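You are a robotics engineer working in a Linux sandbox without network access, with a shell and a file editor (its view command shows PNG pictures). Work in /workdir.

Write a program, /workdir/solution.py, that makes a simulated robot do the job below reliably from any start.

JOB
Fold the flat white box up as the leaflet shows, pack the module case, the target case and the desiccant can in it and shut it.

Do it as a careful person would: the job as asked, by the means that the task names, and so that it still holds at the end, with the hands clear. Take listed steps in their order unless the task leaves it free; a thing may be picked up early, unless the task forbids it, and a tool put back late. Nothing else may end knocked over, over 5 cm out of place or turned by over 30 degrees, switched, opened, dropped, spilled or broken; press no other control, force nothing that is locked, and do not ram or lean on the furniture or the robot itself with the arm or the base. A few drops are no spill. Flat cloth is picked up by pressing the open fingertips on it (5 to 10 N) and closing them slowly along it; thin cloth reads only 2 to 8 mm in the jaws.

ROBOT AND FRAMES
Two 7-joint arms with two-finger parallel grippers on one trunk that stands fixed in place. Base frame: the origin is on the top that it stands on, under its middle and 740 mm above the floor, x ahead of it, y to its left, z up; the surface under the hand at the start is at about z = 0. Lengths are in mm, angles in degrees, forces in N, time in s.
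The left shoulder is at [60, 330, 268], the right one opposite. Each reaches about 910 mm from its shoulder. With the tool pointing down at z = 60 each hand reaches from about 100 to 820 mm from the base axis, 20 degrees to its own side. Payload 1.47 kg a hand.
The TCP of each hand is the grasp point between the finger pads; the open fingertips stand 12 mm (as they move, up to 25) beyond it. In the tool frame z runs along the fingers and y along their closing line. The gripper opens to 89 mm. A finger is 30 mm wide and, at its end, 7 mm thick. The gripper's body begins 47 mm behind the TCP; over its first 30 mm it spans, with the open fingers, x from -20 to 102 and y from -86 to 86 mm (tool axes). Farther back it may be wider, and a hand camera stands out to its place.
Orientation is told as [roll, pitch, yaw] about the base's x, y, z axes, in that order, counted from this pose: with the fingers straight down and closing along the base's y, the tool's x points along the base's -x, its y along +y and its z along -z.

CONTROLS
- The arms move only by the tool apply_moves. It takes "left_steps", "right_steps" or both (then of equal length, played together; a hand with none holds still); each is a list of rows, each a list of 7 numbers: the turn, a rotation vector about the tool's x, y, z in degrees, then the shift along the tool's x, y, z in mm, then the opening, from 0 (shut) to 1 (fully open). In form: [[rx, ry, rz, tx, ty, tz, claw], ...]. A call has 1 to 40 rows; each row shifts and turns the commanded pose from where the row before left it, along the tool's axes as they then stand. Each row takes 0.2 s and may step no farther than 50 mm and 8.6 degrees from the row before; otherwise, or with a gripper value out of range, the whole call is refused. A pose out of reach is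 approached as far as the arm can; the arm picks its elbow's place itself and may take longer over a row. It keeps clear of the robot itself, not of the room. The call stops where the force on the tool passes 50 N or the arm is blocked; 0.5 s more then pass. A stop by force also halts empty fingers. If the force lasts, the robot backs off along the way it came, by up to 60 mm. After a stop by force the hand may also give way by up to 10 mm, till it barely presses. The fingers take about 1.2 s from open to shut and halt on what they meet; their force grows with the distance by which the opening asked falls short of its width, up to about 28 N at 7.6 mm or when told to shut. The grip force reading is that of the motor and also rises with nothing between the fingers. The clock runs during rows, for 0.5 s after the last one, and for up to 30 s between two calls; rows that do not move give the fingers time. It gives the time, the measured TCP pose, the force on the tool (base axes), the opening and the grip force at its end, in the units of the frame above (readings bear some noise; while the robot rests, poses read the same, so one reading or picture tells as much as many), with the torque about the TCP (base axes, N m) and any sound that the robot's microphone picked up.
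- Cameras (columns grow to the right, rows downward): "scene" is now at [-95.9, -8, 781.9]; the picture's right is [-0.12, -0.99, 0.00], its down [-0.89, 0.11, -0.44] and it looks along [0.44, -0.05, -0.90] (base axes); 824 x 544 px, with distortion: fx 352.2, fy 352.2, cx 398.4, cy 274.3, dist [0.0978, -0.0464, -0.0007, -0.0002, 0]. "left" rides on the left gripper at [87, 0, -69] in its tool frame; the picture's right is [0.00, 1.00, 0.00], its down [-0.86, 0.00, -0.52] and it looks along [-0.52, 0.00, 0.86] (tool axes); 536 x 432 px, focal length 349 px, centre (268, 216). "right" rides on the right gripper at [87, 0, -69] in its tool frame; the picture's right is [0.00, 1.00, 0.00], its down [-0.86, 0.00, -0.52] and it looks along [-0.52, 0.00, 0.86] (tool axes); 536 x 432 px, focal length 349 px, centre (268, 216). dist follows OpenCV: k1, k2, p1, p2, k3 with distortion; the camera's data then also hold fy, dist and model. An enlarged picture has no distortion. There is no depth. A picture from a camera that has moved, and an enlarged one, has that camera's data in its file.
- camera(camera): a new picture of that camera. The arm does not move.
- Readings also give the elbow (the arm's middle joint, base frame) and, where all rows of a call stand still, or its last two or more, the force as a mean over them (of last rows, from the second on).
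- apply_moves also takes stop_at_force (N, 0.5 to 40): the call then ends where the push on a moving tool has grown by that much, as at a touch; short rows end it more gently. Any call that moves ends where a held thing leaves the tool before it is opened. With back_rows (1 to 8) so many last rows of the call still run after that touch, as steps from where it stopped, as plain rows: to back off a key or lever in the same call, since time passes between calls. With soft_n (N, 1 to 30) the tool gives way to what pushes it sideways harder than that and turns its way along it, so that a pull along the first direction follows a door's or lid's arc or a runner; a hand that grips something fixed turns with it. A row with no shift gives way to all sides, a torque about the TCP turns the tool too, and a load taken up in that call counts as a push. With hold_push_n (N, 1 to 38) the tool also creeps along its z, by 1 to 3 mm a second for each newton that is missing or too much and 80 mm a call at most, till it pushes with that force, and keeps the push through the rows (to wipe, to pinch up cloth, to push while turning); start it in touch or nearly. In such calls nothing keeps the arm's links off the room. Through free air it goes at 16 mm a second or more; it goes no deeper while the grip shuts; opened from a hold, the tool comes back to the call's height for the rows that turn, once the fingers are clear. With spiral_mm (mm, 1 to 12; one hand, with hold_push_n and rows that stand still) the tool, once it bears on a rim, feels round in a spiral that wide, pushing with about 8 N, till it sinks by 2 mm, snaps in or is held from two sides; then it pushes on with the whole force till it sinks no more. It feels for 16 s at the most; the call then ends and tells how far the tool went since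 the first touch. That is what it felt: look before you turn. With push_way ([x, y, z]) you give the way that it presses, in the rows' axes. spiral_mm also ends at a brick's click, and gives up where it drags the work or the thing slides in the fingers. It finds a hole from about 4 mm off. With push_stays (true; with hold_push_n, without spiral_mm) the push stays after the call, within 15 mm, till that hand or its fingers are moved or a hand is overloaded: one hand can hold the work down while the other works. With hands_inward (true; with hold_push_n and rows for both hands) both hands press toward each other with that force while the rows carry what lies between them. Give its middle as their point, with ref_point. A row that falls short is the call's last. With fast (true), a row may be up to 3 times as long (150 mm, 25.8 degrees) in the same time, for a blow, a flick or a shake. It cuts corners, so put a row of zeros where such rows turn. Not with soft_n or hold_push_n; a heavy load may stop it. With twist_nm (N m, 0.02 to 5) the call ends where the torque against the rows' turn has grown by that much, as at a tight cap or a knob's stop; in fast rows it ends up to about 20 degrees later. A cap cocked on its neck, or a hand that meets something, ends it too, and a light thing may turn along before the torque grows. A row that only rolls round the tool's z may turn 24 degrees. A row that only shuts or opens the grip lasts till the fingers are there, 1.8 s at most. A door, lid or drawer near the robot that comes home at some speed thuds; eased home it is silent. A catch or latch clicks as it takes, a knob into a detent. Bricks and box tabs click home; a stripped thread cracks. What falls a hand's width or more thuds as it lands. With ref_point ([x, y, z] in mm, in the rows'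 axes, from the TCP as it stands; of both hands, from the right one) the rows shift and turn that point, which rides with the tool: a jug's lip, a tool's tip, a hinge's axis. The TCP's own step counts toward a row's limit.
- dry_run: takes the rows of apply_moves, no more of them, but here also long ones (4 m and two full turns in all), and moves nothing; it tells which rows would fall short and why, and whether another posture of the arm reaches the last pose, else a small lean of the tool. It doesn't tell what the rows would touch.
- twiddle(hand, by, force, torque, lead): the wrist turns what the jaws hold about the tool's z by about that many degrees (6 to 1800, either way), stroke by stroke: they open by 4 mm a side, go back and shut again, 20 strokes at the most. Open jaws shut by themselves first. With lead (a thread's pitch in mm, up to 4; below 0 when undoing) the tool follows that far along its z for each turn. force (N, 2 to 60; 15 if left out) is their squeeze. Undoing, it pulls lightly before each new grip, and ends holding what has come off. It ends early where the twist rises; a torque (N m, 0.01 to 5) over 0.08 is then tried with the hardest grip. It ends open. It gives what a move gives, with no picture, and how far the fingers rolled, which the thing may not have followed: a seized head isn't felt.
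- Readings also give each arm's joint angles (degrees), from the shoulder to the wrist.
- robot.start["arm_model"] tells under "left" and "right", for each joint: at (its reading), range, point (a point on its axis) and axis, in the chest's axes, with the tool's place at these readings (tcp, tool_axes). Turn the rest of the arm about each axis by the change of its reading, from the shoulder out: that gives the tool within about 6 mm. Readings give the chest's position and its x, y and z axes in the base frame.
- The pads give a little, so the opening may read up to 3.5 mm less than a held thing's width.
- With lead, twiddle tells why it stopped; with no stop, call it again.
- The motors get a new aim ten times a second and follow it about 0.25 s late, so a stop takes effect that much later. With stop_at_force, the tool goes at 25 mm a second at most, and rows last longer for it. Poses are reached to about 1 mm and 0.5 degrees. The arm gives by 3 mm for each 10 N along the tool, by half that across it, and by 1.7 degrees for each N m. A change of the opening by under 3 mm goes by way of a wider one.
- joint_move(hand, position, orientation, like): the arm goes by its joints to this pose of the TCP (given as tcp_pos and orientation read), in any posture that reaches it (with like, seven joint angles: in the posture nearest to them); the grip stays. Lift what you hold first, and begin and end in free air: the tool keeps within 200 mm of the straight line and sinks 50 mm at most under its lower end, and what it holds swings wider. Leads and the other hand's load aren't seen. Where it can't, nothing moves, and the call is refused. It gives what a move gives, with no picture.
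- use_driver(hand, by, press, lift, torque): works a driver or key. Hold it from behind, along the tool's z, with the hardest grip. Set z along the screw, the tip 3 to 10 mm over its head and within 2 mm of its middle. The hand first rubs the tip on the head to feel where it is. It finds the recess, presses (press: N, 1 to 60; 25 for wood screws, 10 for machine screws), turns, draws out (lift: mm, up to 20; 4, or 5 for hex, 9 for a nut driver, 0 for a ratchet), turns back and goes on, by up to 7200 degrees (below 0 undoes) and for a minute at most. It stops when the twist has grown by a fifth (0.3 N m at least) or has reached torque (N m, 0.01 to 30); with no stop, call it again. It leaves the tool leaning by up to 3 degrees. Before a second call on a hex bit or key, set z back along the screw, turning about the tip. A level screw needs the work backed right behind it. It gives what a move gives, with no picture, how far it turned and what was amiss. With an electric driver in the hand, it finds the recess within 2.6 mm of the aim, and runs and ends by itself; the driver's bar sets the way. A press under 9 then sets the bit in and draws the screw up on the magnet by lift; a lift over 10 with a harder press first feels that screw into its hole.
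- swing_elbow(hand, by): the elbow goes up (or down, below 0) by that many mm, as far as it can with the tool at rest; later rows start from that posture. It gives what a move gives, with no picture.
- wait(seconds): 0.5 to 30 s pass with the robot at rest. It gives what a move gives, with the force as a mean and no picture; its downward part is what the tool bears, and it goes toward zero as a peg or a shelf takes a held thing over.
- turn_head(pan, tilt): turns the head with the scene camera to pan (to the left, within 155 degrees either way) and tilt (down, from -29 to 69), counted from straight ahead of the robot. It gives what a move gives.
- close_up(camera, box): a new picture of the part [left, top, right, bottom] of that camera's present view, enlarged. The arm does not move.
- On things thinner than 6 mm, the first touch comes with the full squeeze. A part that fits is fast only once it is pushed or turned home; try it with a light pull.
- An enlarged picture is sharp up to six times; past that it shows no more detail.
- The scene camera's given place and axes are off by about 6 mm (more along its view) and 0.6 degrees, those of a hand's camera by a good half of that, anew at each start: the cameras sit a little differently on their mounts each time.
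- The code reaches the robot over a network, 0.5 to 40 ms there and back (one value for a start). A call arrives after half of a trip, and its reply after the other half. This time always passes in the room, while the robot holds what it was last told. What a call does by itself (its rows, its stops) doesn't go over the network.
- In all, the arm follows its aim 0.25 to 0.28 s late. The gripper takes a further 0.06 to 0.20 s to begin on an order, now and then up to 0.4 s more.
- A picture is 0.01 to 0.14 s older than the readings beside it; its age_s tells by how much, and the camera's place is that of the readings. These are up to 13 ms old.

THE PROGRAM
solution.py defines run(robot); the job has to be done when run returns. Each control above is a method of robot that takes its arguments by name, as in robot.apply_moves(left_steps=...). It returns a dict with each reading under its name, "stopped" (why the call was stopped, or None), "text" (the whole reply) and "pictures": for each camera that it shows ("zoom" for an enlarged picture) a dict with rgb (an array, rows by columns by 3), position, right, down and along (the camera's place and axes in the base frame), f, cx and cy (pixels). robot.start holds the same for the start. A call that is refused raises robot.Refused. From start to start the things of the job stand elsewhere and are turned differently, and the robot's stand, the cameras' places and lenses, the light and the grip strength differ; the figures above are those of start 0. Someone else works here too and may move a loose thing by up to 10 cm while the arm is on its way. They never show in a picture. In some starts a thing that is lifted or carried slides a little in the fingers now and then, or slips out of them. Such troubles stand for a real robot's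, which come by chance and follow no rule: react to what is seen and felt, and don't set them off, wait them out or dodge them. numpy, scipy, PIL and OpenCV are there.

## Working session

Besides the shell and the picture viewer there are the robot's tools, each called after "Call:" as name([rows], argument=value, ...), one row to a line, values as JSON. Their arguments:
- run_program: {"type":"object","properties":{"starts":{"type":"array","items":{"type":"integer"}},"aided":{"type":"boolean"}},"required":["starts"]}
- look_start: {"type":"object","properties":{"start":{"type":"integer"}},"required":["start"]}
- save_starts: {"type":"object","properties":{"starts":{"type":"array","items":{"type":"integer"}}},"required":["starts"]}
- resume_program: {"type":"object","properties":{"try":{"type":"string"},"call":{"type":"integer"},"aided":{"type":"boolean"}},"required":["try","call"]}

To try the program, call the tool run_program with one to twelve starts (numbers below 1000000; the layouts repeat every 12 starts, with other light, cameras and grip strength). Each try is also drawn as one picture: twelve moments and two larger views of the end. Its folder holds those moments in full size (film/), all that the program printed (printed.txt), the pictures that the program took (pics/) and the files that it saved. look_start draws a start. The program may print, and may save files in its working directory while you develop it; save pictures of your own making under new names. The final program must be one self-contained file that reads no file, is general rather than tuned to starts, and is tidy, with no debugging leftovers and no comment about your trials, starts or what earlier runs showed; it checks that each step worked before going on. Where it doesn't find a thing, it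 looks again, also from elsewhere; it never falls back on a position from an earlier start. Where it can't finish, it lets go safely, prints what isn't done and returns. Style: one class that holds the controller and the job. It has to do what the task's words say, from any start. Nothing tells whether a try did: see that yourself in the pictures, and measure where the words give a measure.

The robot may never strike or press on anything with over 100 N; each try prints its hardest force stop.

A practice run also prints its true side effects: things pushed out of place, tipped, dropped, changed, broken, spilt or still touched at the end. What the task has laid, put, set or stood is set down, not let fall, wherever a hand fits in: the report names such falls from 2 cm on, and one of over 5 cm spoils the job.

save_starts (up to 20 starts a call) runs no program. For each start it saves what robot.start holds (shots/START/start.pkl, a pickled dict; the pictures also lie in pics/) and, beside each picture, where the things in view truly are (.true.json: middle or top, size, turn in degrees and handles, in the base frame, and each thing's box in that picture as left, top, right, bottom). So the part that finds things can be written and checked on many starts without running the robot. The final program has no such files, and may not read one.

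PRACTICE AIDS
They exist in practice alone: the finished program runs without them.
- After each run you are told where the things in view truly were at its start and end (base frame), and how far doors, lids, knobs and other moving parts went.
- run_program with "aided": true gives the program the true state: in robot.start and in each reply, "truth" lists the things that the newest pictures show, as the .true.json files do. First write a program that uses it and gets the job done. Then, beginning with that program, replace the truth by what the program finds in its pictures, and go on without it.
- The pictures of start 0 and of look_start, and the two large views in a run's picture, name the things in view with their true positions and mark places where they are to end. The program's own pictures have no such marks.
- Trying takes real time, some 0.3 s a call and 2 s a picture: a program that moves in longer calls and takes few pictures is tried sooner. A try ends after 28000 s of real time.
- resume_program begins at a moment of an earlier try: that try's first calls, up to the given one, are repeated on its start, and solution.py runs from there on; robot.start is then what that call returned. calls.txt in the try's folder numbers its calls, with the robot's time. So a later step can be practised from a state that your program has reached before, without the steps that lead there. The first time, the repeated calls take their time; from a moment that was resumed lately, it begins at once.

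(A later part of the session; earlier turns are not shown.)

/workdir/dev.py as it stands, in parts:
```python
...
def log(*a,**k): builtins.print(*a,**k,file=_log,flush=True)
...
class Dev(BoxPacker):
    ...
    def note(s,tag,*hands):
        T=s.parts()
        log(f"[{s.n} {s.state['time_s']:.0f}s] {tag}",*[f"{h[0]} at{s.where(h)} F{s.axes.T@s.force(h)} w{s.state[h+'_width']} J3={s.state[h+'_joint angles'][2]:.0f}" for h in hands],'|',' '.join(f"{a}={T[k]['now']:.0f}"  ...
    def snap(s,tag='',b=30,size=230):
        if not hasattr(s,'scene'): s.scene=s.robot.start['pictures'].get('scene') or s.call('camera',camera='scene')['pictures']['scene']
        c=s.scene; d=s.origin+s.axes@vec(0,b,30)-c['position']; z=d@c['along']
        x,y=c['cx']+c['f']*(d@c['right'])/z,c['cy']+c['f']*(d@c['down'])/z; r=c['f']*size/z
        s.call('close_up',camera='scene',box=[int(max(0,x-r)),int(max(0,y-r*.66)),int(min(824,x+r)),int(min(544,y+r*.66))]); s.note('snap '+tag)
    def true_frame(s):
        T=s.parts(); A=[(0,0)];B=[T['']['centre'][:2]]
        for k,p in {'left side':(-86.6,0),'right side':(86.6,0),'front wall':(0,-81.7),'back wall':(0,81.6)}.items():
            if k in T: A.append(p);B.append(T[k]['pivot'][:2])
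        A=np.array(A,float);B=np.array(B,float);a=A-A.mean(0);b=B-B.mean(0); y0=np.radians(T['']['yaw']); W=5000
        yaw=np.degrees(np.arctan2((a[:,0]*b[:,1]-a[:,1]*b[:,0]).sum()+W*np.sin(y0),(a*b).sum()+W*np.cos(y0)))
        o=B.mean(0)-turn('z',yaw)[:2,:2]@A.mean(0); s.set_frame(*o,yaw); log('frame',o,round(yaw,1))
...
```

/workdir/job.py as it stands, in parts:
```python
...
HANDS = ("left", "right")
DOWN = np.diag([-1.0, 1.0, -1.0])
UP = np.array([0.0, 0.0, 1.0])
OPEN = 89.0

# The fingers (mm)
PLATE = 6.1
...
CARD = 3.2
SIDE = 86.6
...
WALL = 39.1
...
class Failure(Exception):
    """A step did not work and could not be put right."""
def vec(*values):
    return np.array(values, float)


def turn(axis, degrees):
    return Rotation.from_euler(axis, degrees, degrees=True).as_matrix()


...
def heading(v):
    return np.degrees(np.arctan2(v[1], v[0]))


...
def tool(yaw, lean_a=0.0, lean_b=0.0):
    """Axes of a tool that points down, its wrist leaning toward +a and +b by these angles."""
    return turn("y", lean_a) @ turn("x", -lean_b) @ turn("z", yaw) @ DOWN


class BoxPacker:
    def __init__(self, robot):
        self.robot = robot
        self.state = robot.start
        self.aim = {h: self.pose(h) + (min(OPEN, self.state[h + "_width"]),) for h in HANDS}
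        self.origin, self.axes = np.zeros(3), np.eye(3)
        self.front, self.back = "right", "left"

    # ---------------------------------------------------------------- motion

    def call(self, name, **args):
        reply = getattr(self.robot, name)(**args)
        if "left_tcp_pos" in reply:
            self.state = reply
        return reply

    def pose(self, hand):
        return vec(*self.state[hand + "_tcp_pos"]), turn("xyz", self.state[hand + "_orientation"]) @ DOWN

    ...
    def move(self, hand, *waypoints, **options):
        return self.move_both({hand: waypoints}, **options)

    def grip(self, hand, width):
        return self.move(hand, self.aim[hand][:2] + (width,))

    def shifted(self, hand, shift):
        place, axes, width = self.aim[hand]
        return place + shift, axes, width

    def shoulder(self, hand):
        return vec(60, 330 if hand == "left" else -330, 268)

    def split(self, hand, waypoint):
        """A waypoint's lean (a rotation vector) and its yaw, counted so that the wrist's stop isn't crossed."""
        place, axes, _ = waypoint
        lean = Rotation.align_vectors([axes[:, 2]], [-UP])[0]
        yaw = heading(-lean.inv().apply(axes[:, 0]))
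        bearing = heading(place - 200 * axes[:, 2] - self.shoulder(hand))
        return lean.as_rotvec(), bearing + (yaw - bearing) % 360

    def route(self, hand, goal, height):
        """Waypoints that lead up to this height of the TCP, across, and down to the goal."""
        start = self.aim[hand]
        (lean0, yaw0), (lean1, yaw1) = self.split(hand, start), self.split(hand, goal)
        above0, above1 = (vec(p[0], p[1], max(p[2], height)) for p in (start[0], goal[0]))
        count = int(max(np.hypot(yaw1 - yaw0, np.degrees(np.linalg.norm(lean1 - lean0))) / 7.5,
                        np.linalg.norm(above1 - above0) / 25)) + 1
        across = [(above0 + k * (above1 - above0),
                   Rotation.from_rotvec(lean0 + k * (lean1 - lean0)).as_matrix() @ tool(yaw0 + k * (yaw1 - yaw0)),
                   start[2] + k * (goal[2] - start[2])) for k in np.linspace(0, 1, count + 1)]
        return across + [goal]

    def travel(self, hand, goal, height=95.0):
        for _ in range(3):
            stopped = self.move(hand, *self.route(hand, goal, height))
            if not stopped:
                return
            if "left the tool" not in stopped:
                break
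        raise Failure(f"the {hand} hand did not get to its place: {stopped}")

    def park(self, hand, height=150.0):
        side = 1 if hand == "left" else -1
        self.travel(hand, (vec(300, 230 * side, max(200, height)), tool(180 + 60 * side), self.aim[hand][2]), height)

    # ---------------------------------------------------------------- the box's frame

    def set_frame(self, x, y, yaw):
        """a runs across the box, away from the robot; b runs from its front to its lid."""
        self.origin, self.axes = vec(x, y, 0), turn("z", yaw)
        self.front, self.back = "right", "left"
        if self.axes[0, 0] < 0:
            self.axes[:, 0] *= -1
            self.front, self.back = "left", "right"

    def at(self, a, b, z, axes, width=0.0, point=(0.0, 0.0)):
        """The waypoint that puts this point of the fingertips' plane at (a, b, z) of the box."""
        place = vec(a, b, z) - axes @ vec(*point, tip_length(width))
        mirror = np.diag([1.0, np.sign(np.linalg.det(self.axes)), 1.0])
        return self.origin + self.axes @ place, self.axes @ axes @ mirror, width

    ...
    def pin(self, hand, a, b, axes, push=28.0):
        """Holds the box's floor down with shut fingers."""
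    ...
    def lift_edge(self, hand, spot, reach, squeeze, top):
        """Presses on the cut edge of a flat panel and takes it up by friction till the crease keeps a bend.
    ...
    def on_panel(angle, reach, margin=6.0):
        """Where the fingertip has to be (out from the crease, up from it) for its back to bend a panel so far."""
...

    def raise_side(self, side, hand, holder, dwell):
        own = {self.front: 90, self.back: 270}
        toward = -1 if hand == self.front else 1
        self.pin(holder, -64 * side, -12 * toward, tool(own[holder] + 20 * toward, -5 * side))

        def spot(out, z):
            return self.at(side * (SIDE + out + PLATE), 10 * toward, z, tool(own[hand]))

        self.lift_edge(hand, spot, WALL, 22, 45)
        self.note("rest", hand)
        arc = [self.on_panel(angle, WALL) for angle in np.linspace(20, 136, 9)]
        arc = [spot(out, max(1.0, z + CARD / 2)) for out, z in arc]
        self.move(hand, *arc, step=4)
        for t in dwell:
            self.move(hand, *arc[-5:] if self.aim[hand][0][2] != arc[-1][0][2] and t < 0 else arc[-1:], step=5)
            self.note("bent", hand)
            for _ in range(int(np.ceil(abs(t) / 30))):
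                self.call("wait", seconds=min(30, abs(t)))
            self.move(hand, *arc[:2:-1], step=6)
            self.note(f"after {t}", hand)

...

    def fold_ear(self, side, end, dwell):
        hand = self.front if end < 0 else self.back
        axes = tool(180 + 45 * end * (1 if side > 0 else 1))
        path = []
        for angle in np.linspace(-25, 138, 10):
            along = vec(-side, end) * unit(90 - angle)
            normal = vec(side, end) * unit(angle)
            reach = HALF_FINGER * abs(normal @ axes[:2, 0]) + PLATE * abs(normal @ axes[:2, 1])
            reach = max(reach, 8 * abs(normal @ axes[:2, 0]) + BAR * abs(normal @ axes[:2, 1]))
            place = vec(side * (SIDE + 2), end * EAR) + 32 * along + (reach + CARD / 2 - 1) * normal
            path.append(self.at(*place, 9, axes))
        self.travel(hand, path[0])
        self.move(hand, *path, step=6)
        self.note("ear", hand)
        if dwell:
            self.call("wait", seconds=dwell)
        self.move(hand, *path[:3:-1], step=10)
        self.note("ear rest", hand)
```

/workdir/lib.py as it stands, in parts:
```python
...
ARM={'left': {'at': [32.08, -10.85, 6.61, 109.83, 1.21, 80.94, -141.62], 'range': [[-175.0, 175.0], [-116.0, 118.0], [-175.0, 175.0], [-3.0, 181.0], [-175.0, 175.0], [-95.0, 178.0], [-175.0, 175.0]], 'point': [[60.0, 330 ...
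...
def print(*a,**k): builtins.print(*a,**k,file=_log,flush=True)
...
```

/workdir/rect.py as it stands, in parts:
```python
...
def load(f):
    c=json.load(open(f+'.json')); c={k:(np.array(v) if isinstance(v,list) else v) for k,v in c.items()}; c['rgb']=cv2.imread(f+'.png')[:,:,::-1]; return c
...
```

```bash
cd /workdir; cat dev.py; cat st.py; cat mk2.sh; cat kin.py; cat last.sh; cat rect.py; cat mont.py
```

```text
import builtins
np.set_printoptions(precision=1,suppress=True,linewidth=170)
_log=open('log.txt','w')
def log(*a,**k): builtins.print(*a,**k,file=_log,flush=True)
AB={'left side':'LS','right side':'RS','left front ear':'LF','right front ear':'RF','left back ear':'LB','right back ear':'RB','front wall':'FW','wall top':'WT','inner wall':'IW','back wall':'BW','lid':'LID','left lid wing':'LW','right lid wing':'RW','lid flap':'FL'}
class Dev(BoxPacker):
    def __init__(s,robot,n=0):
        s.n=n; s.truth=robot.start.get('truth') or []
        super().__init__(robot)
        for h in HANDS:
            if s.state[h+'_finger_force']>10: s.aim[h]=s.aim[h][:2]+(0.0,)
    def call(s,name,**k):
        r=super().call(name,**k); s.n+=1; s.truth=r.get('truth') or s.truth
        x=[l for l in r['text'].split('\n') if l.strip() and not l.startswith(('left_','right_','time_s','chest','head pan','left joints allow','right joints allow'))]
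        if x and name not in('camera','close_up') and 'as was asked' not in x[0]: log(f'  <{s.n}>',' | '.join(x)[:230])
        return r
    def move_both(s,paths,**k):
        r=super().move_both(paths,**k)
        if r and 'short' in r: log(f'  <{s.n}> SHORT',[(h,s.pose(h)[0]-paths[h][-1][0],s.state[h+'_joint angles']) for h in paths])
        return r
    def parts(s): return {t['name'][15:]:t for t in s.truth if t['name'].startswith('flat')}
    def note(s,tag,*hands):
        T=s.parts()
        log(f"[{s.n} {s.state['time_s']:.0f}s] {tag}",*[f"{h[0]} at{s.where(h)} F{s.axes.T@s.force(h)} w{s.state[h+'_width']} J3={s.state[h+'_joint angles'][2]:.0f}" for h in hands],'|',' '.join(f"{a}={T[k]['now']:.0f}" for k,a in AB.items() if k in T and abs(T[k]['now'])>1.5),*(([int(x) for x in T['']['centre']],T['']['yaw'],T['']['tilt']) if '' in T else ()))
    def snap(s,tag='',b=30,size=230):
        if not hasattr(s,'scene'): s.scene=s.robot.start['pictures'].get('scene') or s.call('camera',camera='scene')['pictures']['scene']
        c=s.scene; d=s.origin+s.axes@vec(0,b,30)-c['position']; z=d@c['along']
        x,y=c['cx']+c['f']*(d@c['right'])/z,c['cy']+c['f']*(d@c['down'])/z; r=c['f']*size/z
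        s.call('close_up',camera='scene',box=[int(max(0,x-r)),int(max(0,y-r*.66)),int(min(824,x+r)),int(min(544,y+r*.66))]); s.note('snap '+tag)
    def true_frame(s):
        T=s.parts(); A=[(0,0)];B=[T['']['centre'][:2]]
        for k,p in {'left side':(-86.6,0),'right side':(86.6,0),'front wall':(0,-81.7),'back wall':(0,81.6)}.items():
            if k in T: A.append(p);B.append(T[k]['pivot'][:2])
        A=np.array(A,float);B=np.array(B,float);a=A-A.mean(0);b=B-B.mean(0); y0=np.radians(T['']['yaw']); W=5000
        yaw=np.degrees(np.arctan2((a[:,0]*b[:,1]-a[:,1]*b[:,0]).sum()+W*np.sin(y0),(a*b).sum()+W*np.cos(y0)))
        o=B.mean(0)-turn('z',yaw)[:2,:2]@A.mean(0); s.set_frame(*o,yaw); log('frame',o,round(yaw,1))
def run(robot):
    try: stage(robot)
    except Failure as e: log('FAIL',e)
def stage(robot):
    c=Dev(robot); c.true_frame()
    c.park('left',300); c.park('right',250); c.snap()
    c.raise_side(1,'right','left',[20,-20,-30,-60])
    c.park('left')
    c.carry('right',260,10)
    c.park('right'); c.snap(); c.true_frame()
    c.raise_side(-1,'left','right',[30])
    c.park('left'); c.park('right'); c.snap(); c.true_frame()
    c.pin('left',0,45,tool(260))
    c.fold_ear(1,-1,0); c.fold_ear(-1,-1,10)
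    c.park('left'); c.park('right'); c.snap(); c.true_frame()
    c.pin('right',0,-30,tool(100))
    c.fold_ear(1,1,5); c.fold_ear(-1,1,5)
    c.park('left'); c.park('right'); c.snap(); c.true_frame()
#!/bin/bash
cd /workdir; cat job.py dev.py st.py > solution.py; python3 -m py_compile solution.py; date +%T
class Arm:
    def __init__(s,model,chest):
        s.at=V(*model['at']); s.lim=np.array(model['range'],float)
        s.pt=np.array(model['point'])+chest; s.ax=np.array(model['axis']); s.ax/=np.linalg.norm(s.ax,axis=1)[:,None]
        s.tcp=V(*model['tcp'])+chest; s.R=Rot.from_matrix(np.array(model['tool_axes']).T).as_matrix()
    def fk(s,q):
        R=np.eye(3);t=np.zeros(3);P=[];A=[]
        M=Rot.from_rotvec(s.ax*(q-s.at)[:,None],degrees=True).as_matrix()
        for i in range(7):
            P.append(R@s.pt[i]+t);A.append(R@s.ax[i])
            t=t+R@(s.pt[i]-M[i]@s.pt[i]);R=R@M[i]
        return R@s.tcp+t,R@s.R,np.array(P),np.array(A)
    def ik(s,p,R,j3=0):
        """posture with the elbow upright"""
        sg=np.sign(s.ax[0,2]); w=p-247*R[:,2]-s.pt[0]
        az=np.degrees(np.arctan2(w[1],w[0]))
        q=V(sg*az-j3,-10,j3,120,0,70,0)
        x=s.fk(q)[1]; q[6]=np.degrees(np.arctan2(R[:,0]@x[:,1],R[:,0]@x[:,0]))*sg
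        for i in range(60):
            a,B,P,A=s.fk(q); e=np.r_[p-a,300*Rot.from_matrix(R@B.T).as_rotvec()]
            if np.abs(e).max()<.05: break
            J=np.vstack([np.cross(A,a-P).T,300*A.T]); J[:,2]=0
            d=np.degrees(J.T@np.linalg.solve(J@J.T+100*np.eye(6),e)); q=q+d*min(1,20/np.abs(d).max())
        q[6]=(q[6]+180)%360-180
        return q,np.abs(e).max()<1 and bool(np.all(q>s.lim[:,0]) and np.all(q<s.lim[:,1]))
#!/bin/bash
cd /workdir; date +%T; d=$(ls -d runs/* | tail -1); cut -c1-${1:-200} $d/log.txt
import cv2,json,numpy as np
def load(f):
    c=json.load(open(f+'.json')); c={k:(np.array(v) if isinstance(v,list) else v) for k,v in c.items()}; c['rgb']=cv2.imread(f+'.png')[:,:,::-1]; return c
def proj(c,P):
    d=P-c['position']; z=d@c['along']
    return np.stack([c['cx']+c['f']*(d@c['right'])/z,c['cy']+c['f']*(d@c['down'])/z],-1)
def rect(c,o,yaw,ur,vr,s,z=3):
    u,v=np.meshgrid(np.arange(ur[0],ur[1],1/s),np.arange(vr[0],vr[1],1/s),indexing='ij')
    a=np.radians(yaw)
    P=np.stack([o[0]+u*np.cos(a)-v*np.sin(a),o[1]+u*np.sin(a)+v*np.cos(a),0*u+z],-1)
    q=proj(c,P).astype(np.float32)-0.5
    return cv2.remap(np.ascontiguousarray(c['rgb'][:,:,::-1]),q[...,0],q[...,1],cv2.INTER_CUBIC)
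def grid(im,ur,vr,s,step=10):
    im=im.copy();g=im.copy()
    for u in range(ur[0],ur[1],step):
        cv2.line(g,(0,int((u-ur[0])*s)),(9999,int((u-ur[0])*s)),(255,0,0),1); cv2.putText(im,str(u),(0,int((u-ur[0])*s)),0,.4,(0,255,255));cv2.putText(g,str(u),(0,int((u-ur[0])*s)),0,.4,(0,255,255))
    for v in range(vr[0],vr[1],step):
        cv2.line(g,(int((v-vr[0])*s),0),(int((v-vr[0])*s),9999),(255,0,0),1)
        for i in (im,g): cv2.putText(i,str(v),(int((v-vr[0])*s),10),0,.35,(0,255,255))
    return cv2.addWeighted(im,.7,g,.3,0)
if __name__=='__main__':
    d='runs/003_start7/pics/'
    ur=(-140,140)
    a=grid(rect(load(d+'007_zoom'),(215,29),167.3,ur,(-180,0),3.5),ur,(-180,0),3.5)
    b=grid(rect(load(d+'009_left'),(215,29),167.3,ur,(0,160),3.5),ur,(0,160),3.5)
    c=grid(rect(load(d+'012_left'),(215,29),167.3,ur,(160,320),3.5),ur,(160,320),3.5)
    cv2.imwrite('pics/m.png',np.hstack([a,b,c]))
def ray(c,x,y):
    if 'dist' in c:
        K=np.array([[c['f'],0,c['cx']],[0,c.get('fy',c['f']),c['cy']],[0,0,1]]); a,b=cv2.undistortPoints(np.array([[[x,y]]],float),K,c['dist'])[0,0]
    else: a,b=(x-c['cx'])/c['f'],(y-c['cy'])/c['f']
    d=c['along']+a*c['right']+b*c['down']; return c['position'],d/np.linalg.norm(d)
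def tri(*rs):
    A=sum(np.eye(3)-np.outer(d,d) for o,d in rs); b=sum((np.eye(3)-np.outer(d,d))@o for o,d in rs); return np.linalg.solve(A,b).round(0)
def onz(r,z): return (r[0]+r[1]*(z-r[0][2])/r[1][2]).round(0)
import sys,cv2,numpy as np,glob,os
# usage: mont.py out cols scale files...
os.path.exists(sys.argv[1]) and os.remove(sys.argv[1])
out=sys.argv[1];cols=int(sys.argv[2]);sc=float(sys.argv[3]);fs=sys.argv[4:]
ims=[]
for f in fs:
    im=cv2.imread(f); im=cv2.resize(im,None,fx=sc,fy=sc,interpolation=cv2.INTER_AREA)
    cv2.putText(im,os.path.basename(f)[:-4],(3,14),0,0.5,(0,255,255),1); ims.append(im)
H=max(i.shape[0] for i in ims);W=max(i.shape[1] for i in ims)
rows=(len(ims)+cols-1)//cols
g=np.zeros((rows*H,cols*W,3),np.uint8)
for k,im in enumerate(ims): g[k//cols*H:k//cols*H+im.shape[0],k%cols*W:k%cols*W+im.shape[1]]=im
cv2.imwrite(out,g)
```

```bash
cd /workdir; ls runs; ls runs/013*; cat runs/013*/log.txt | cut -c1-220; cat runs/013*/calls.txt | cut -c1-120 | tail -30; sed -n 1,40p lib.py | cut -c1-400; nproc; free -g
```

```text
002_start0
003_start7
004_start7
005_start7
006_start7
007_start7
008_start7
009_start7
010_start7
011_start7
012_start7
013_start5
calls.txt
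film
film.png
log.txt
pics
printed.txt
solution.py
frame [150.9  61.7] 4.2
[3 13s] snap  |  [151, 62, 2] 4.0 0
[11 32s] lifted r at[117.9 -11.3  27.3] F[12.6 -1.3  5.4] w0.0 J3=106 | RS=45 [150, 61, 1] 4.0 0
[12 34s] rest r at[145.2  -8.9   0.7] F[-0.7 -1.1 -0.3] w0.0 J3=113 | RS=19 [150, 61, 2] 4.0 0
[14 41s] bent r at[76.5 -9.8 19.3] F[1.7 1.  3.9] w0.0 J3=106 | RS=133 [150, 61, 1] 4.0 0
[16 64s] after 20 r at[115.7  -9.5  22.6] F[-0.8 -0.3  0. ] w0.0 J3=108 | RS=80 [150, 61, 2] 4.0 0
[17 67s] bent r at[ 76.  -10.1  18.6] F[ 2.6 -0.3  2.9] w0.0 J3=106 | RS=134 [150, 61, 1] 4.0 0
[19 90s] after -20 r at[114.8 -10.4  22.7] F[-0.4  0.6 -0.1] w0.0 J3=107 | RS=80 [150, 61, 2] 4.0 0
[20 93s] bent r at[76.2 -9.8 18.1] F[2.6 0.4 4.1] w0.0 J3=106 | RS=135 [150, 61, 1] 4.0 0
[22 126s] after -30 r at[115.6  -9.6  22.8] F[-0.2  0.5  0.2] w0.0 J3=107 | RS=80 [150, 61, 2] 4.0 0
[23 128s] bent r at[ 76.8 -10.3  18.7] F[ 3.  -1.1  2.2] w0.0 J3=106 | RS=134 [150, 61, 1] 4.0 0
[26 192s] after -60 r at[114.2 -10.8  21.8] F[-0.   0.8  0.4] w0.0 J3=108 | RS=80 [150, 61, 2] 4.0 0
  <27> the left forearm leant on something, up to 44 N | hardest press of base, trunk or arm so far: 37 N | stops so far: 1 | stopped in row 9 (left hand): the arm was blocked (forearm on something outside); the commande
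FAIL the left hand did not get to its place: stopped in row 9 (left hand): the arm was blocked (forearm on something outside); the commanded pose is now the measured one
1 8.0 s apply_moves
2 12.9 s apply_moves
3 13.0 s close_up
4 17.7 s apply_moves
5 18.9 s apply_moves
6 20.0 s apply_moves
7 21.4 s apply_moves
8 25.7 s apply_moves
9 26.7 s apply_moves
10 28.0 s apply_moves
11 32.0 s apply_moves
12 34.5 s apply_moves
13 40.3 s apply_moves
14 41.0 s apply_moves
15 61.6 s wait
16 64.3 s apply_moves
17 66.8 s apply_moves
18 87.4 s wait
19 90.1 s apply_moves
20 92.7 s apply_moves
21 123.2 s wait
22 126.0 s apply_moves
23 128.5 s apply_moves
24 159.1 s wait
25 189.6 s wait
26 192.3 s apply_moves
27 194.6 s apply_moves
import numpy as np, cv2, pickle, json
from scipy.spatial.transform import Rotation as Rot
np.set_printoptions(precision=1,suppress=True,linewidth=150)
DOWN=np.diag([-1.,1,-1])
def E(r,p,y): return Rot.from_euler('xyz',[r,p,y],degrees=True).as_matrix()@DOWN
def V(*a): return np.array(a,float)
def turn(axis,deg): return Rot.from_rotvec(np.array(axis,float)/np.linalg.norm(axis)*deg,degrees=True).as_matrix()
HANDS=('left','right')
class Ctl:
    def __init__(s,robot):
        s.robot=robot; s.r=robot.start; s.n=0; s.T={}; s.Q=np.eye(3)
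        s.cmd={h:s.pose(h) for h in HANDS}
        s.claw={h:min(1,max(0,s.r[h+'_width']/89)) for h in HANDS}
        for h in HANDS:
            if s.claw[h]<.02: s.claw[h]=0
        s.note(robot.start)
    def note(s,r):
        s.last=r.get('truth') or []
        for t in r.get('truth') or []: s.T[t['name'].replace('flat white box','B')]=t
    def call(s,name,**k):
        r=getattr(s.robot,name)(**k); s.n+=1
        if 'left_tcp_pos' in r: s.r=r
        s.note(r)
        x=[l for l in r['text'].split('\n') if l.strip() and not l.startswith(('left_','right_','time_s','chest','head pan','left joints allow','right joints allow'))]
        if x and name not in('camera','close_up') and 'as was asked' not in x[0]: print(f'  <{s.n}>',' | '.join(x)[:230])
        return r
    def pose(s,h): return V(*s.r[h+'_tcp_pos']),E(*s.r[h+'_orientation'])
    def force(s,h): return V(*s.r[h+'_force'])
    def show(s,tag,*hs):
        for h in hs: print(f"[{s.n}] {tag} {h[0]} F",s.Q.T@s.force(h),'w',s.r[h+'_width'],'d',s.Q.T@(s.pose(h)[0]-s.cmd[h][0]),end='')
        s.angles()
    def path(s,paths,mm=40,deg=8,**opt):
        """paths: hand -> list of (p,R,claw)"""
        L=max(len(v) for v in paths.values()); rows={h:[] for h in paths}; ends=[]
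        cur={h:(*s.cmd[h],s.claw[h]) for h in paths}
        for i in range(L):
            tgt={}
            for h in paths:
                w=paths[h][min(i,len(paths[h])-1)]
                tgt[h]=tuple(c if x is None else x for x,c in zip(w,cur[h]))
2
               total        used        free      shared  buff/cache   available
Mem:               3           0           3           0           0           3
Swap:              0           0           0
```

```bash
cd /workdir; python3 -c "
import json,glob
f=glob.glob('shots/5/**/*scene*.true.json',recursive=True)[0]
for t in json.load(open(f)): print(json.dumps(t)[:420])
"; ls shots/5 shots/5/pics pics
```

```text
"time_s"
"things"
pics:
grid.png
m.png

shots/5:
pics
start.pkl

shots/5/pics:
000_left.json
000_left.png
000_left.true.json
000_right.json
000_right.png
000_right.true.json
000_scene.json
000_scene.png
000_scene.true.json
```

```bash
cd /workdir; python3 -c "
import json,glob
f='shots/5/pics/000_scene.true.json'
for t in json.load(open(f))['things']: print(json.dumps(t)[:520])
"; grep -n "^ARM" lib.py | cut -c1-2500; python3 -c "
import pickle
s=pickle.load(open('shots/5/start.pkl','rb')); print(s.keys()); print(s['arm_model'])"
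```

```text
{"name": "flat white box", "centre": [151.0, 62.0, 2.0], "size": [173.0, 163.0, 3.0], "yaw": 4.0, "tilt": 0, "foot_top_z": [0.0, 3.0], "box": [246, 295, 354, 414]}
{"name": "module case", "centre": [413.0, -608.0, 10.0], "size": [104.0, 52.0, 20.0], "yaw": -53.0, "tilt": 0, "foot_top_z": [0.0, 20.0], "box": [519, 124, 541, 151]}
{"name": "flat white box inside", "top": [151.0, 63.0, 3.0], "size": [146.0, 126.0], "yaw": 4.0}
{"name": "target case", "centre": [367.0, -454.0, 11.0], "size": [70.0, 48.0, 22.0], "yaw": -54.0, "tilt": 0, "foot_top_z": [0.0, 22.0], "box": [468, 163, 487, 191]}
{"name": "desiccant can", "centre": [248.0, -412.0, 16.0], "size": [29.0, 29.0, 27.0], "yaw": 45.0, "tilt": 12, "foot_top_z": [-1.0, 33.0]}
{"name": "leaflet", "centre": [507.0, 48.0, 133.0], "size": [420.0, 193.0, 265.0], "yaw": -96.0, "tilt": 0, "foot_top_z": [0.0, 265.0], "box": [73, 63, 361, 266]}
{"name": "flat white box right front ear", "centre": [264.0, -33.0, 2.0], "handles": [[261.0, -51.0, 2.0]], "moves": "turns", "axis": [-1.0, -0.07, 0.0], "pivot": [263.0, -9.0, 2.0], "now": 0.0, "shut_open": [90.0, 0.0], "box": [316, 275, 346, 294]}
{"name": "flat white box right side", "centre": [257.0, 69.0, 2.0], "moves": "turns", "axis": [0.07, -1.0, 0.0], "pivot": [237.0, 68.0, 2.0], "now": 0.0, "shut_open": [90.0, 0.0], "box": [243, 280, 324, 329]}
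{"name": "flat white box inner wall", "centre": [162.0, -85.0, 2.0], "handles": [[163.0, -96.0, 2.0]], "moves": "turns", "axis": [-1.0, -0.07, 0.0], "pivot": [160.0, -65.0, 2.0], "now": 0.0, "shut_open": [90.0, 0.0], "box": [345, 280, 398, 357]}
{"name": "flat white box wall top", "centre": [160.0, -62.0, 2.0], "moves": "turns", "axis": [-1.0, -0.07, 0.0], "pivot": [160.0, -59.0, 2.0], "now": 0.0, "shut_open": [90.0, 0.0], "box": [343, 287, 382, 359]}
{"name": "flat white box front wall", "centre": [158.0, -39.0, 2.0], "moves": "turns", "axis": [-1.0, -0.07, 0.0], "pivot": [157.0, -20.0, 2.0], "now": -0.0, "shut_open": [90.0, 0.0], "box": [324, 286, 380, 369]}
{"name": "hex key", "centre": [499.0, -352.0, 1.0], "size": [95.0, 36.0, 2.0], "yaw": -78.0, "tilt": 0, "foot_top_z": [0.0, 3.0], "handles": [[481.0, -346.0, 1.0]], "box": [410, 142, 440, 170]}
{"name": "flat white box right back ear", "centre": [249.0, 170.0, 2.0], "handles": [[244.0, 185.0, 2.0]], "moves": "turns", "axis": [1.0, 0.07, 0.0], "pivot": [252.0, 147.0, 2.0], "now": 0.0, "shut_open": [90.0, 0.0], "box": [222, 314, 249, 339]}
{"name": "test socket", "centre": [182.0, -979.0, 6.0], "size": [32.0, 46.0, 11.0], "yaw": -84.0, "tilt": 0, "foot_top_z": [0.0, 11.0]}
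{"name": "test socket", "centre": [100.0, -979.0, 6.0], "size": [32.0, 46.0, 11.0], "yaw": -95.0, "tilt": 0, "foot_top_z": [0.0, 11.0]}
{"name": "hex key", "centre": [259.0, -412.0, 2.0], "size": [95.0, 36.0, 3.0], "yaw": -104.0, "tilt": 0, "foot_top_z": [0.0, 3.0], "handles": [[245.0, -399.0, 2.0]]}
99:ARM={'left': {'at': [32.08, -10.85, 6.61, 109.83, 1.21, 80.94, -141.62], 'range': [[-175.0, 175.0], [-116.0, 118.0], [-175.0, 175.0], [-3.0, 181.0], [-175.0, 175.0], [-95.0, 178.0], [-175.0, 175.0]], 'point': [[60.0, 330.0, 0.0], [60.0, 330.0, 0.0], [13.3, 359.3, 287.8], [53.4, 327.0, 297.6], [327.1, 108.1, 320.3], [327.1, 108.1, 320.3], [386.7, 60.9, 223.3]], 'axis': [[0.0, 0.0, -1.0], [0.5312, 0.8473, 0.0], [0.1595, -0.1, -0.9821], [0.6234, 0.7816, 0.0217], [-0.7742, 0.6131, 0.1572], [0.6209, 0.7839, 0.0008], [-0.0007, -0.0005, 1.0]], 'slides': [False, False, False, False, False, False, False], 'tcp': [386.9, 61.0, 73.5], 'tool_axes': [[-1.0, 0.0, -0.0007], [0.0, 1.0, 0.0005], [0.0007, 0.0005, -1.0]]}, 'right': {'at': [-64.3, -13.72, 41.06, 111.21, 9.11, 79.35, 154.26], 'range': [[-175.0, 175.0], [-116.0, 118.0], [-175.0, 175.0], [-3.0, 181.0], [-175.0, 175.0], [-95.0, 178.0], [-175.0, 175.0]], 'point': [[60.0, -330.0, 0.0], [60.0, -330.0, 0.0], [29.9, -267.4, 284.7], [77.6, -287.1, 294.1], [398.8, -428.5, 306.0], [398.8, -428.5, 306.0], [467.3, -461.5, 209.0]], 'axis': [[0.0, 0.0, 1.0], [0.9011, 0.4337, 0.0], [-0.1028, 0.2137, 0.9715], [0.4027, 0.902, -0.1557], [0.8851, -0.4271, -0.1848], [0.4346, 0.9006, -0.0001], [-0.0001, -0.0001, -1.0]], 'slides': [False, False, False, False, False, False, False], 'tcp': [467.3, -461.5, 59.2], 'tool_axes': [[-1.0, 0.0003, 0.0001], [0.0003, 1.0, -0.0001], [-0.0001, -0.0001, -1.0]]}}
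dict_keys(['stopped', 'text', 'time_s', 'left_tcp_pos', 'left_orientation', 'left_force', 'left_moment', 'left_width', 'left_finger_force', 'left_joint angles', 'left_elbow', 'right_tcp_pos', 'right_orientation', 'right_force', 'right_moment', 'right_width', 'right_finger_force', 'right_joint angles', 'right_elbow', 'chest position', 'chest axes', 'head pan, tilt', 'pictures', 'arm_model'])
{'left': {'at': [34.73, 17.96, 11.23, 96.9, -3.78, 65.52, -133.01], 'range': [[-175.0, 175.0], [-116.0, 118.0], [-175.0, 175.0], [-3.0, 181.0], [-175.0, 175.0], [-95.0, 178.0], [-175.0, 175.0]], 'point': [[60.0, 330.0, 0.0], [60.0, 330.0, 0.0], [134.2, 278.5, 278.8], [168.7, 242.2, 262.9], [406.9, -5.6, 191.3], [406.9, -5.6, 191.3], [458.7, -61.2, 94.3]], 'axis': [[0.0, 0.0, -1.0], [0.5697, 0.8218, 0.0], [-0.2534, 0.1756, -0.9513], [0.711, 0.7006, -0.06], [-0.6208, 0.6655, 0.4145], [0.7313, 0.6821, 0.0], [0.0001, -0.0001, 1.0]], 'slides': [False, False, False, False, False, False, False], 'tcp': [458.7, -61.2, -55.5], 'tool_axes': [[-1.0, 0.0, 0.0001], [0.0, 1.0, 0.0001], [-0.0001, 0.0001, -1.0]]}, 'right': {'at': [-71.3, -15.29, -0.28, 117.49, -0.08, 77.8, 108.45], 'range': [[-175.0, 175.0], [-116.0, 118.0], [-175.0, 175.0], [-3.0, 181.0], [-175.0, 175.0], [-95.0, 178.0], [-175.0, 175.0]], 'point': [[60.0, -330.0, 0.0], [60.0, -330.0, 0.0], [35.2, -256.8, 282.7], [51.2, -304.8, 296.5], [162.2, -638.0, 299.9], [162.2, -638.0, 299.9], [186.3, -710.1, 202.9]], 'axis': [[0.0, 0.0, 1.0], [0.9472, 0.3207, 0.0], [-0.0846, 0.2498, 0.9646], [0.9487, 0.3162, 0.0013], [0.3093, -0.9272, -0.2113], [0.9486, 0.3165, -0.0001], [-0.0001, 0.0, -1.0]], 'slides': [False, False, False, False, False, False, False], 'tcp': [186.3, -710.1, 53.1], 'tool_axes': [[-1.0, 0.0, 0.0001], [0.0, 1.0, 0.0], [-0.0001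, 0.0, -1.0]]}}
```

View /workdir/runs/013_start5/film.png

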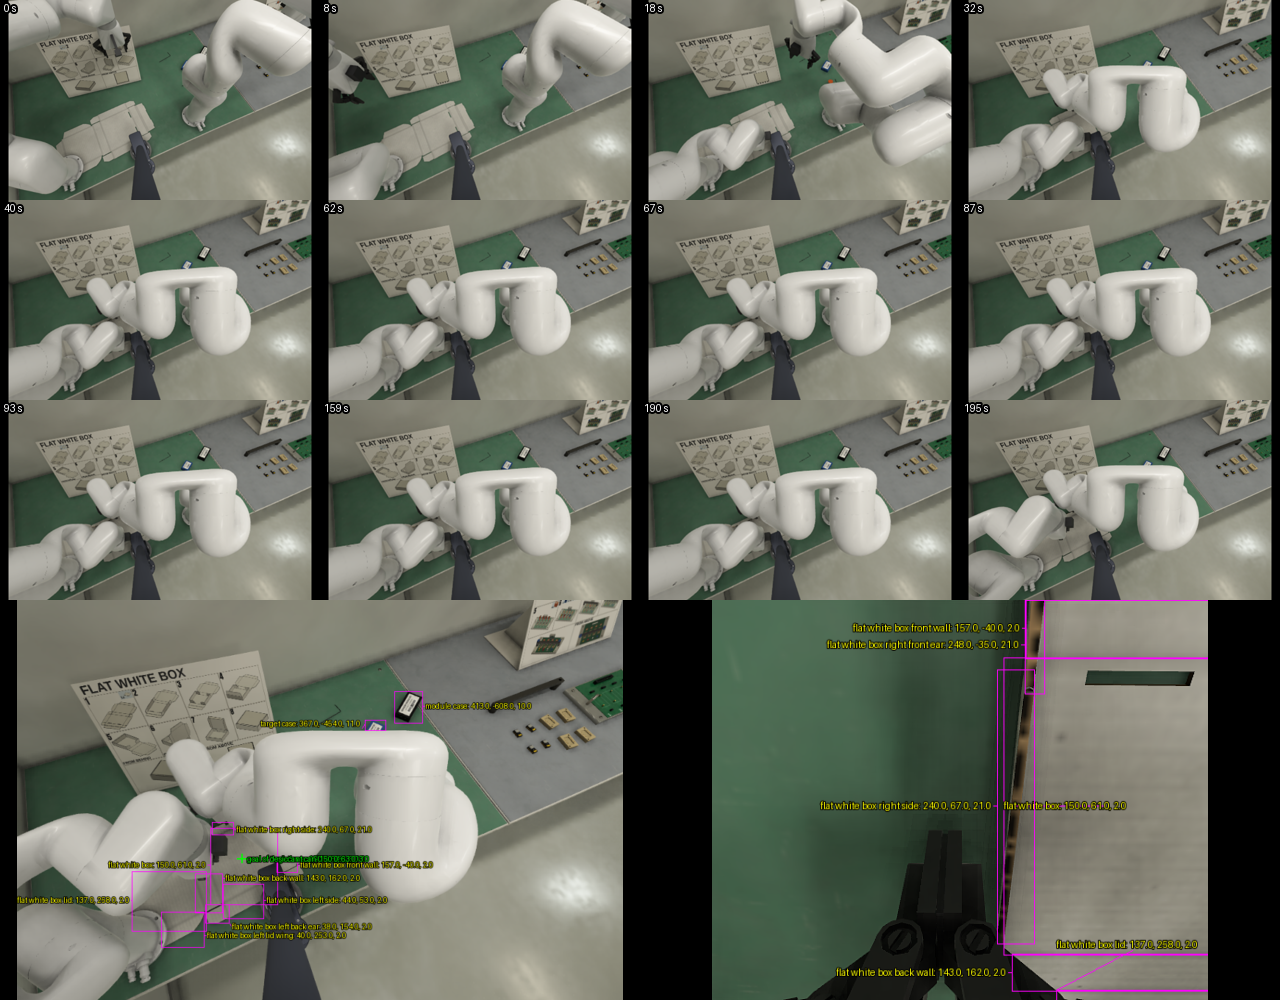

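```bash
cd /workdir; python3 - <<'E'
import re
s=open('job.py').read()
s=s.replace('''        self.front, self.back = "right", "left"

    # ---------------------------------------------------------------- motion
''','''        self.front, self.back = "right", "left"
        self.models = robot.start["arm_model"]
        self.chest = vec(*robot.start["chest position"])

    # ---------------------------------------------------------------- motion
''',1)
s=s.replace('''    def shoulder(self, hand):
        return vec(60, 330 if hand == "left" else -330, 268)
''','''    def shoulder(self, hand):
        return self.chest + self.models[hand]["point"][0]

    def chain(self, hand, joints):
        """The TCP, the tool's axes, and a point and the axis of each joint, at these joint angles."""
        model = self.models[hand]
        spin, shift, points, axes = np.eye(3), self.chest, [], []
        for point, axis, angle in zip(np.array(model["point"]), np.array(model["axis"]), joints - vec(*model["at"])):
            points.append(spin @ point + shift)
            axes.append(spin @ axis)
            step = Rotation.from_rotvec(axis * angle, degrees=True).as_matrix()
            shift, spin = shift + spin @ (point - step @ point), spin @ step
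        return spin @ model["tcp"] + shift, spin @ np.transpose(model["tool_axes"]), np.array(points), np.array(axes)

    def posture(self, hand, place, axes):
        """Joint angles that give this pose with the elbow upright."""
        sign = np.sign(self.models[hand]["axis"][0][2])
        joints = vec(sign * heading(place - WRIST * axes[:, 2] - self.shoulder(hand)), -10, 0, 120, 0, 70, 0)
        joints[6] = sign * heading(self.chain(hand, joints)[1].T @ axes[:, 0])
        for _ in range(40):
            tcp, now, points, hinges = self.chain(hand, joints)
            error = np.r_[place - tcp, 300 * Rotation.from_matrix(axes @ now.T).as_rotvec()]
            jacobian = np.vstack([np.cross(hinges, tcp - points).T, 300 * hinges.T])
            jacobian[:, 2] = 0
            step = np.degrees(jacobian.T @ np.linalg.solve(jacobian @ jacobian.T + 100 * np.eye(6), error))
            joints += step * 20 / max(20, np.abs(step).max())
        joints[6] = (joints[6] + 180) % 360 - 180
        return joints

    def jump(self, hand, place, axes):
        """Goes by the joints to a pose in free air, ending with the elbow upright."""
        angles = Rotation.from_matrix(axes @ DOWN).as_euler("xyz", degrees=True)
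        self.call("joint_move", hand=hand, position=place.tolist(), orientation=angles.tolist(),
                  like=self.posture(hand, place, axes).tolist())
        self.aim[hand] = self.pose(hand) + self.aim[hand][2:]
        if np.linalg.norm(self.aim[hand][0] - place) > 10:
            raise Failure(f"the {hand} arm could not be brought round")
''',1)
s=s.replace("OPEN = 89.0\n","OPEN = 89.0\nWRIST = 247.0\n",1)
s=s.replace("place - 200 * axes[:, 2]","place - WRIST * axes[:, 2]")
s=s.replace('''        self.travel(hand, (vec(300, 230 * side, max(200, height)), tool(180 + 60 * side), self.aim[hand][2]), height)
''','''        self.travel(hand, (vec(310, 190 * side, max(220, height)), tool(180 - 30 * side), self.aim[hand][2]), height)

    def get_ready(self):
        """Brings both hands over the leaflet's top to where the work begins."""
        for hand, side in zip(HANDS, (1, -1)):
            self.move(hand, self.shifted(hand, UP * max(0, 340 - self.aim[hand][0][2])))
            self.jump(hand, vec(310, 190 * side, 340), tool(180 - 30 * side))
''',1)
i=s.index('    def raise_side')
s=s[:i]+'''    def fold_up(self, hand, crease, outward, reach, yaw, top=136, dwell=10):
        """Bends a flat panel up and over. The crease runs through this point, the panel lies this way from it."""
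        def spot(out, z):
            return self.at(*(crease + (out + PLATE) * outward), z, tool(yaw))

        self.lift_edge(hand, spot, reach, 22, 45)
        self.note("rest", hand)
        arc = [self.on_panel(angle, reach) for angle in np.linspace(20, top, 9)]
        arc = [spot(out, max(1.0, z + CARD / 2)) for out, z in arc]
        self.move(hand, *arc, step=4)
        self.note("bent", hand)
        self.call("wait", seconds=dwell)
        self.move(hand, *arc[:2:-1], step=6)
        self.note("after", hand)

    def raise_side(self, side, hand, holder, b=0.0):
        own = {self.front: 270, self.back: 90}
        self.pin(holder, -64 * side, b, tool(own[holder], -5 * side))
        self.fold_up(hand, vec(side * SIDE, b), vec(side, 0), WALL, own[hand])

    def carry(self, hand, x, y):
        """Takes the blank by its standing far side and sets it down square, with its middle at (x, y)."""
        axes = tool(270 if hand == self.front else 90, 8)
        self.travel(hand, self.at(SIDE + 2, 40, 18, axes, 40))
        self.move(hand, self.at(SIDE + 2, 40, 14, axes))
        self.grip(hand, 0)
        self.note("gripped", hand)
        self.move(hand, self.at(SIDE + 2, 40, 40, turn("x", 3) @ axes), step=6)
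        self.note("up", hand)
        self.set_frame(x, y, 0 if self.front == "right" else 180)
        self.move(hand, self.at(SIDE + 2, 40, 40, turn("x", 3) @ axes), self.at(SIDE + 2, 40, 14, axes), step=8, angle=3)
        self.note("down", hand)
        self.grip(hand, 30)
        self.move(hand, self.shifted(hand, 50 * UP))

'''+s[s.index('    def fold_ear'):]
open('job.py','w').write(s)
d=open('dev.py').read()
arm=[l for l in open('lib.py') if l.startswith('ARM=')][0]
d=d.replace("class Dev",arm+"class Dev",1)
d=d.replace("        super().__init__(robot)\n","        robot.start.setdefault('arm_model',ARM); robot.start.setdefault('chest position',[0,0,268])\n        super().__init__(robot)\n",1)
d=d.replace("J3={s.state[h+'_joint angles'][2]:.0f}","J{s.state[h+'_joint angles'][2]:.0f},{s.state[h+'_joint angles'][6]:.0f}")
open('dev.py','w').write(d)
E
cat > st.py <<'E'
def stage(robot):
    c=Dev(robot); c.true_frame()
    c.get_ready(); c.note('ready',*HANDS)
    c.raise_side(1,'right','left'); c.note('x',*HANDS)
    c.park('left')
    c.carry('right',250,10)
    c.park('right'); c.note('x',*HANDS); c.snap(); c.true_frame()
    c.raise_side(-1,'left','right'); c.note('x',*HANDS)
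    c.park('left'); c.park('right'); c.note('x',*HANDS); c.snap(); c.true_frame()
    c.pin('left',0,45,tool(180,0,15))
    c.fold_ear(1,-1,5); c.fold_ear(-1,-1,10)
    c.park('right'); c.park('left'); c.note('x',*HANDS); c.snap(); c.true_frame()
    c.pin('right',0,-30,tool(180,0,-15))
    c.fold_ear(1,1,5); c.fold_ear(-1,1,5)
    c.park('left'); c.park('right'); c.note('x',*HANDS); c.snap(); c.true_frame()
E
./mk2.sh
```

```text
13:34:39
```

Call:
run_program(starts=[5], aided=true)

```text
start 5: the program ran to its end; ended at 11 s after 5 calls; force stops 0; side effects: none; picture: runs/014_start5/film.png
truly, at the start (base frame, mm): flat white box middle [151.0, 62.0, 2.0], turned 4.0 degrees; module case middle [413.0, -608.0, 10.0], turned -53.0 degrees; flat white box inside top [151.0, 63.0, 3.0], turned 4.0 degrees; target case middle [367.0, -454.0, 11.0], turned -54.0 degrees; desiccant can middle [248.0, -412.0, 16.0], turned 45.0 degrees; leaflet middle [507.0, 48.0, 133.0], turned -96.0 degrees; flat white box right front ear middle [264.0, -33.0, 2.0], turned to 0.0 degrees (shut 90.0, open 0.0); flat white box right side middle [257.0, 69.0, 2.0], turned to 0.0 degrees (shut 90.0, open 0.0); flat white box inner wall middle [162.0, -85.0, 2.0], turned to 0.0 degrees (shut 90.0, open 0.0); flat white box wall top middle [160.0, -62.0, 2.0], turned to 0.0 degrees (shut 90.0, open 0.0); flat white box front wall middle [158.0, -39.0, 2.0], turned to -0.0 degrees (shut 90.0, open 0.0); hex key middle [499.0, -352.0, 1.0], turned -78.0 degrees; flat white box right back ear middle [249.0, 170.0, 2.0], turned to 0.0 degrees (shut 90.0, open 0.0); test socket middle [182.0, -979.0, 6.0], turned -84.0 degrees; test socket middle [100.0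, -979.0, 6.0], turned -95.0 degrees; hex key middle [259.0, -412.0, 2.0], turned -104.0 degrees
truly, at the end (base frame, mm): flat white box middle [151.0, 62.0, 2.0], turned 4.0 degrees; module case middle [413.0, -608.0, 10.0], turned -53.0 degrees; flat white box inside top [151.0, 63.0, 3.0], turned 4.0 degrees; target case middle [367.0, -454.0, 11.0], turned -54.0 degrees; desiccant can middle [248.0, -412.0, 16.0], turned 45.0 degrees; flat white box right back ear middle [249.0, 170.0, 2.0], turned to 0.0 degrees (shut 90.0, open 0.0); flat white box back wall middle [144.0, 163.0, 2.0], turned to -0.0 degrees (shut 90.0, open 0.0); flat white box right side middle [257.0, 69.0, 2.0], turned to 0.0 degrees (shut 90.0, open 0.0); flat white box right lid wing middle [233.0, 268.0, 2.0], turned to 0.0 degrees (shut 90.0, open 0.0); flat white box lid middle [137.0, 258.0, 2.0], turned to 0.0 degrees (shut 90.0, open 0.0); flat white box right front ear middle [264.0, -33.0, 2.0], turned to 0.0 degrees (shut 90.0, open 0.0); flat white box left back ear middle [38.0, 154.0, 2.0], turned to 0.0 degrees (shut 90.0, open 0.0); flat white box front wall middle [158.0, -39.0, 2.0], turned to -0.0 degrees (shut 90.0, open 0.0); flat white box left side middle [45.0, 54.0, 2.0], turned to 0.0 degrees (shut 90.0, open 0.0); flat white box wall top middle [160.0, -62.0, 2.0], turned to 0.0 degrees (shut 90.0, open 0.0); flat white box left lid wing middle [40.0, 254.0, 2.0], turned to 0.0 degrees (shut 90.0, open 0.0)
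truly, parts that move: flat white box right front ear turns from 90 (shut) to 0 (open) degrees: 0 at the start, 0 to 0 on the way, 0 at the end; flat white box right side turns from 90 (shut) to 0 (open) degrees: 0 at the start, 0 to 0 on the way, 0 at the end; flat white box inner wall turns from 90 (shut) to 0 (open) degrees: 0 at the start, 0 to 0 on the way, 0 at the end; flat white box wall top turns from 90 (shut) to 0 (open) degrees: 0 at the start, 0 to 0 on the way, 0 at the end; flat white box front wall turns from 90 (shut) to 0 (open) degrees: -0 at the start, -0 to -0 on the way, -0 at the end; flat white box right back ear turns from 90 (shut) to 0 (open) degrees: 0 at the start, 0 to 0 on the way, 0 at the end; flat white box right lid wing turns from 90 (shut) to 0 (open) degrees: 0 at the start, 0 to 0 on the way, 0 at the end; flat white box back wall turns from 90 (shut) to 0 (open) degrees: -0 at the start, -0 to -0 on the way, -0 at the end
```

```bash
cd /workdir; ./last.sh
```

```text
13:35:14
frame [150.9  61.7] 4.2
[4 9s] ready l at[168.1 116.6 327.5] F[ 0.5 -0.9 -0.4] w88.8 J-0,-0 r at[ 140.8 -262.5  328. ] F[ 0.4  0.9 -0.4] w88.9 J-0,-0 |  [151, 62, 2] 4.0 0
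  <5> the left forearm leant on something, up to 19 N | stops so far: 1 | stopped in row 9 (left hand): the arm was blocked; the commanded pose is now the measured one
FAIL the left hand did not get to its place: stopped in row 9 (left hand): the arm was blocked; the commanded pose is now the measured one
```

```bash
cd /workdir; ls runs/014*/film; python3 mont.py pics/m.png 2 0.75 $(ls runs/014*/film/* | tail -4)
```

```text
00_0s.png
01_0s.png
02_5s.png
03_5s.png
04_5s.png
05_5s.png
06_11s.png
07_11s.png
08_11s.png
09_11s.png
10_11s.png
11_11s.png
```

View /workdir/pics/m.png

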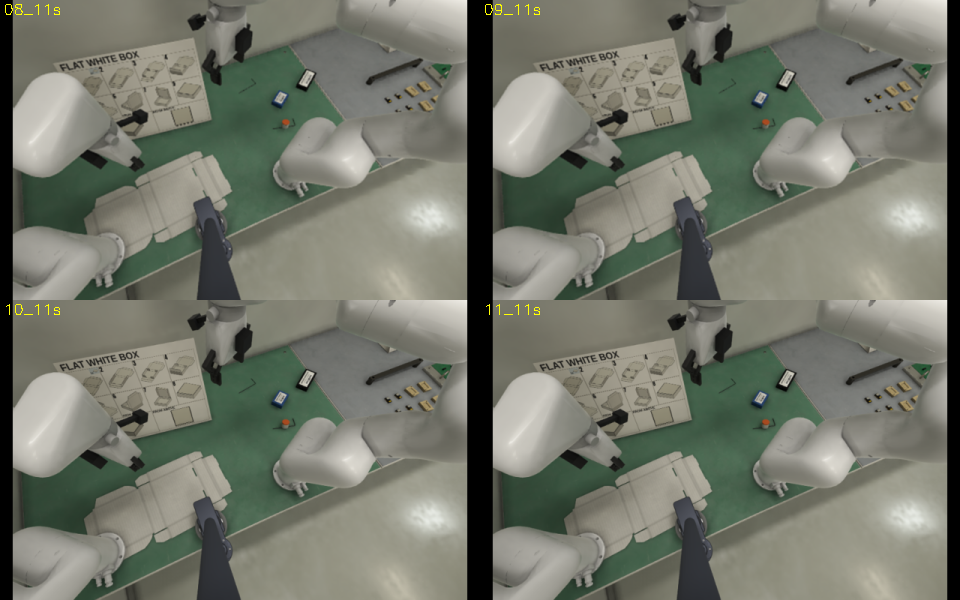

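```bash
cd /workdir; cat > st.py <<'E'
def stage(robot):
    c=Dev(robot,5); c.true_frame()
    def sh(t,h='left'): log(t,c.pose(h)[0],c.state[h+'_orientation'],c.state[h+'_joint angles'],c.state[h+'_elbow'])
    sh('stop')
    c.jump('left',vec(310,190,200),tool(150)); sh('j')
    for p in [(280,170,200),(250,150,200),(250,150,100),(200,100,100),(150,50,100),(250,0,100),(330,0,100),(250,150,100)]:
        c.move('left',(vec(*p),tool(150),50)); sh('m')
    for y in (120,90,130,180,220):
        c.move('left',(vec(250,50,100),tool(y),50)); sh('y')
    c.call('swing_elbow',hand='left',by=200); sh('sw')
    c.call('wait',seconds=3); sh('w')
    c.move('left',(vec(310,190,200),tool(150),50)); sh('m')
    h='right'; sh('r',h)
    for p in [(310,-190,200),(250,-150,200),(250,-150,100),(150,-50,100),(330,0,100)]:
        c.move(h,(vec(*p),tool(210),50)); sh('m',h)
E
./mk2.sh
```

```text
13:35:30
```

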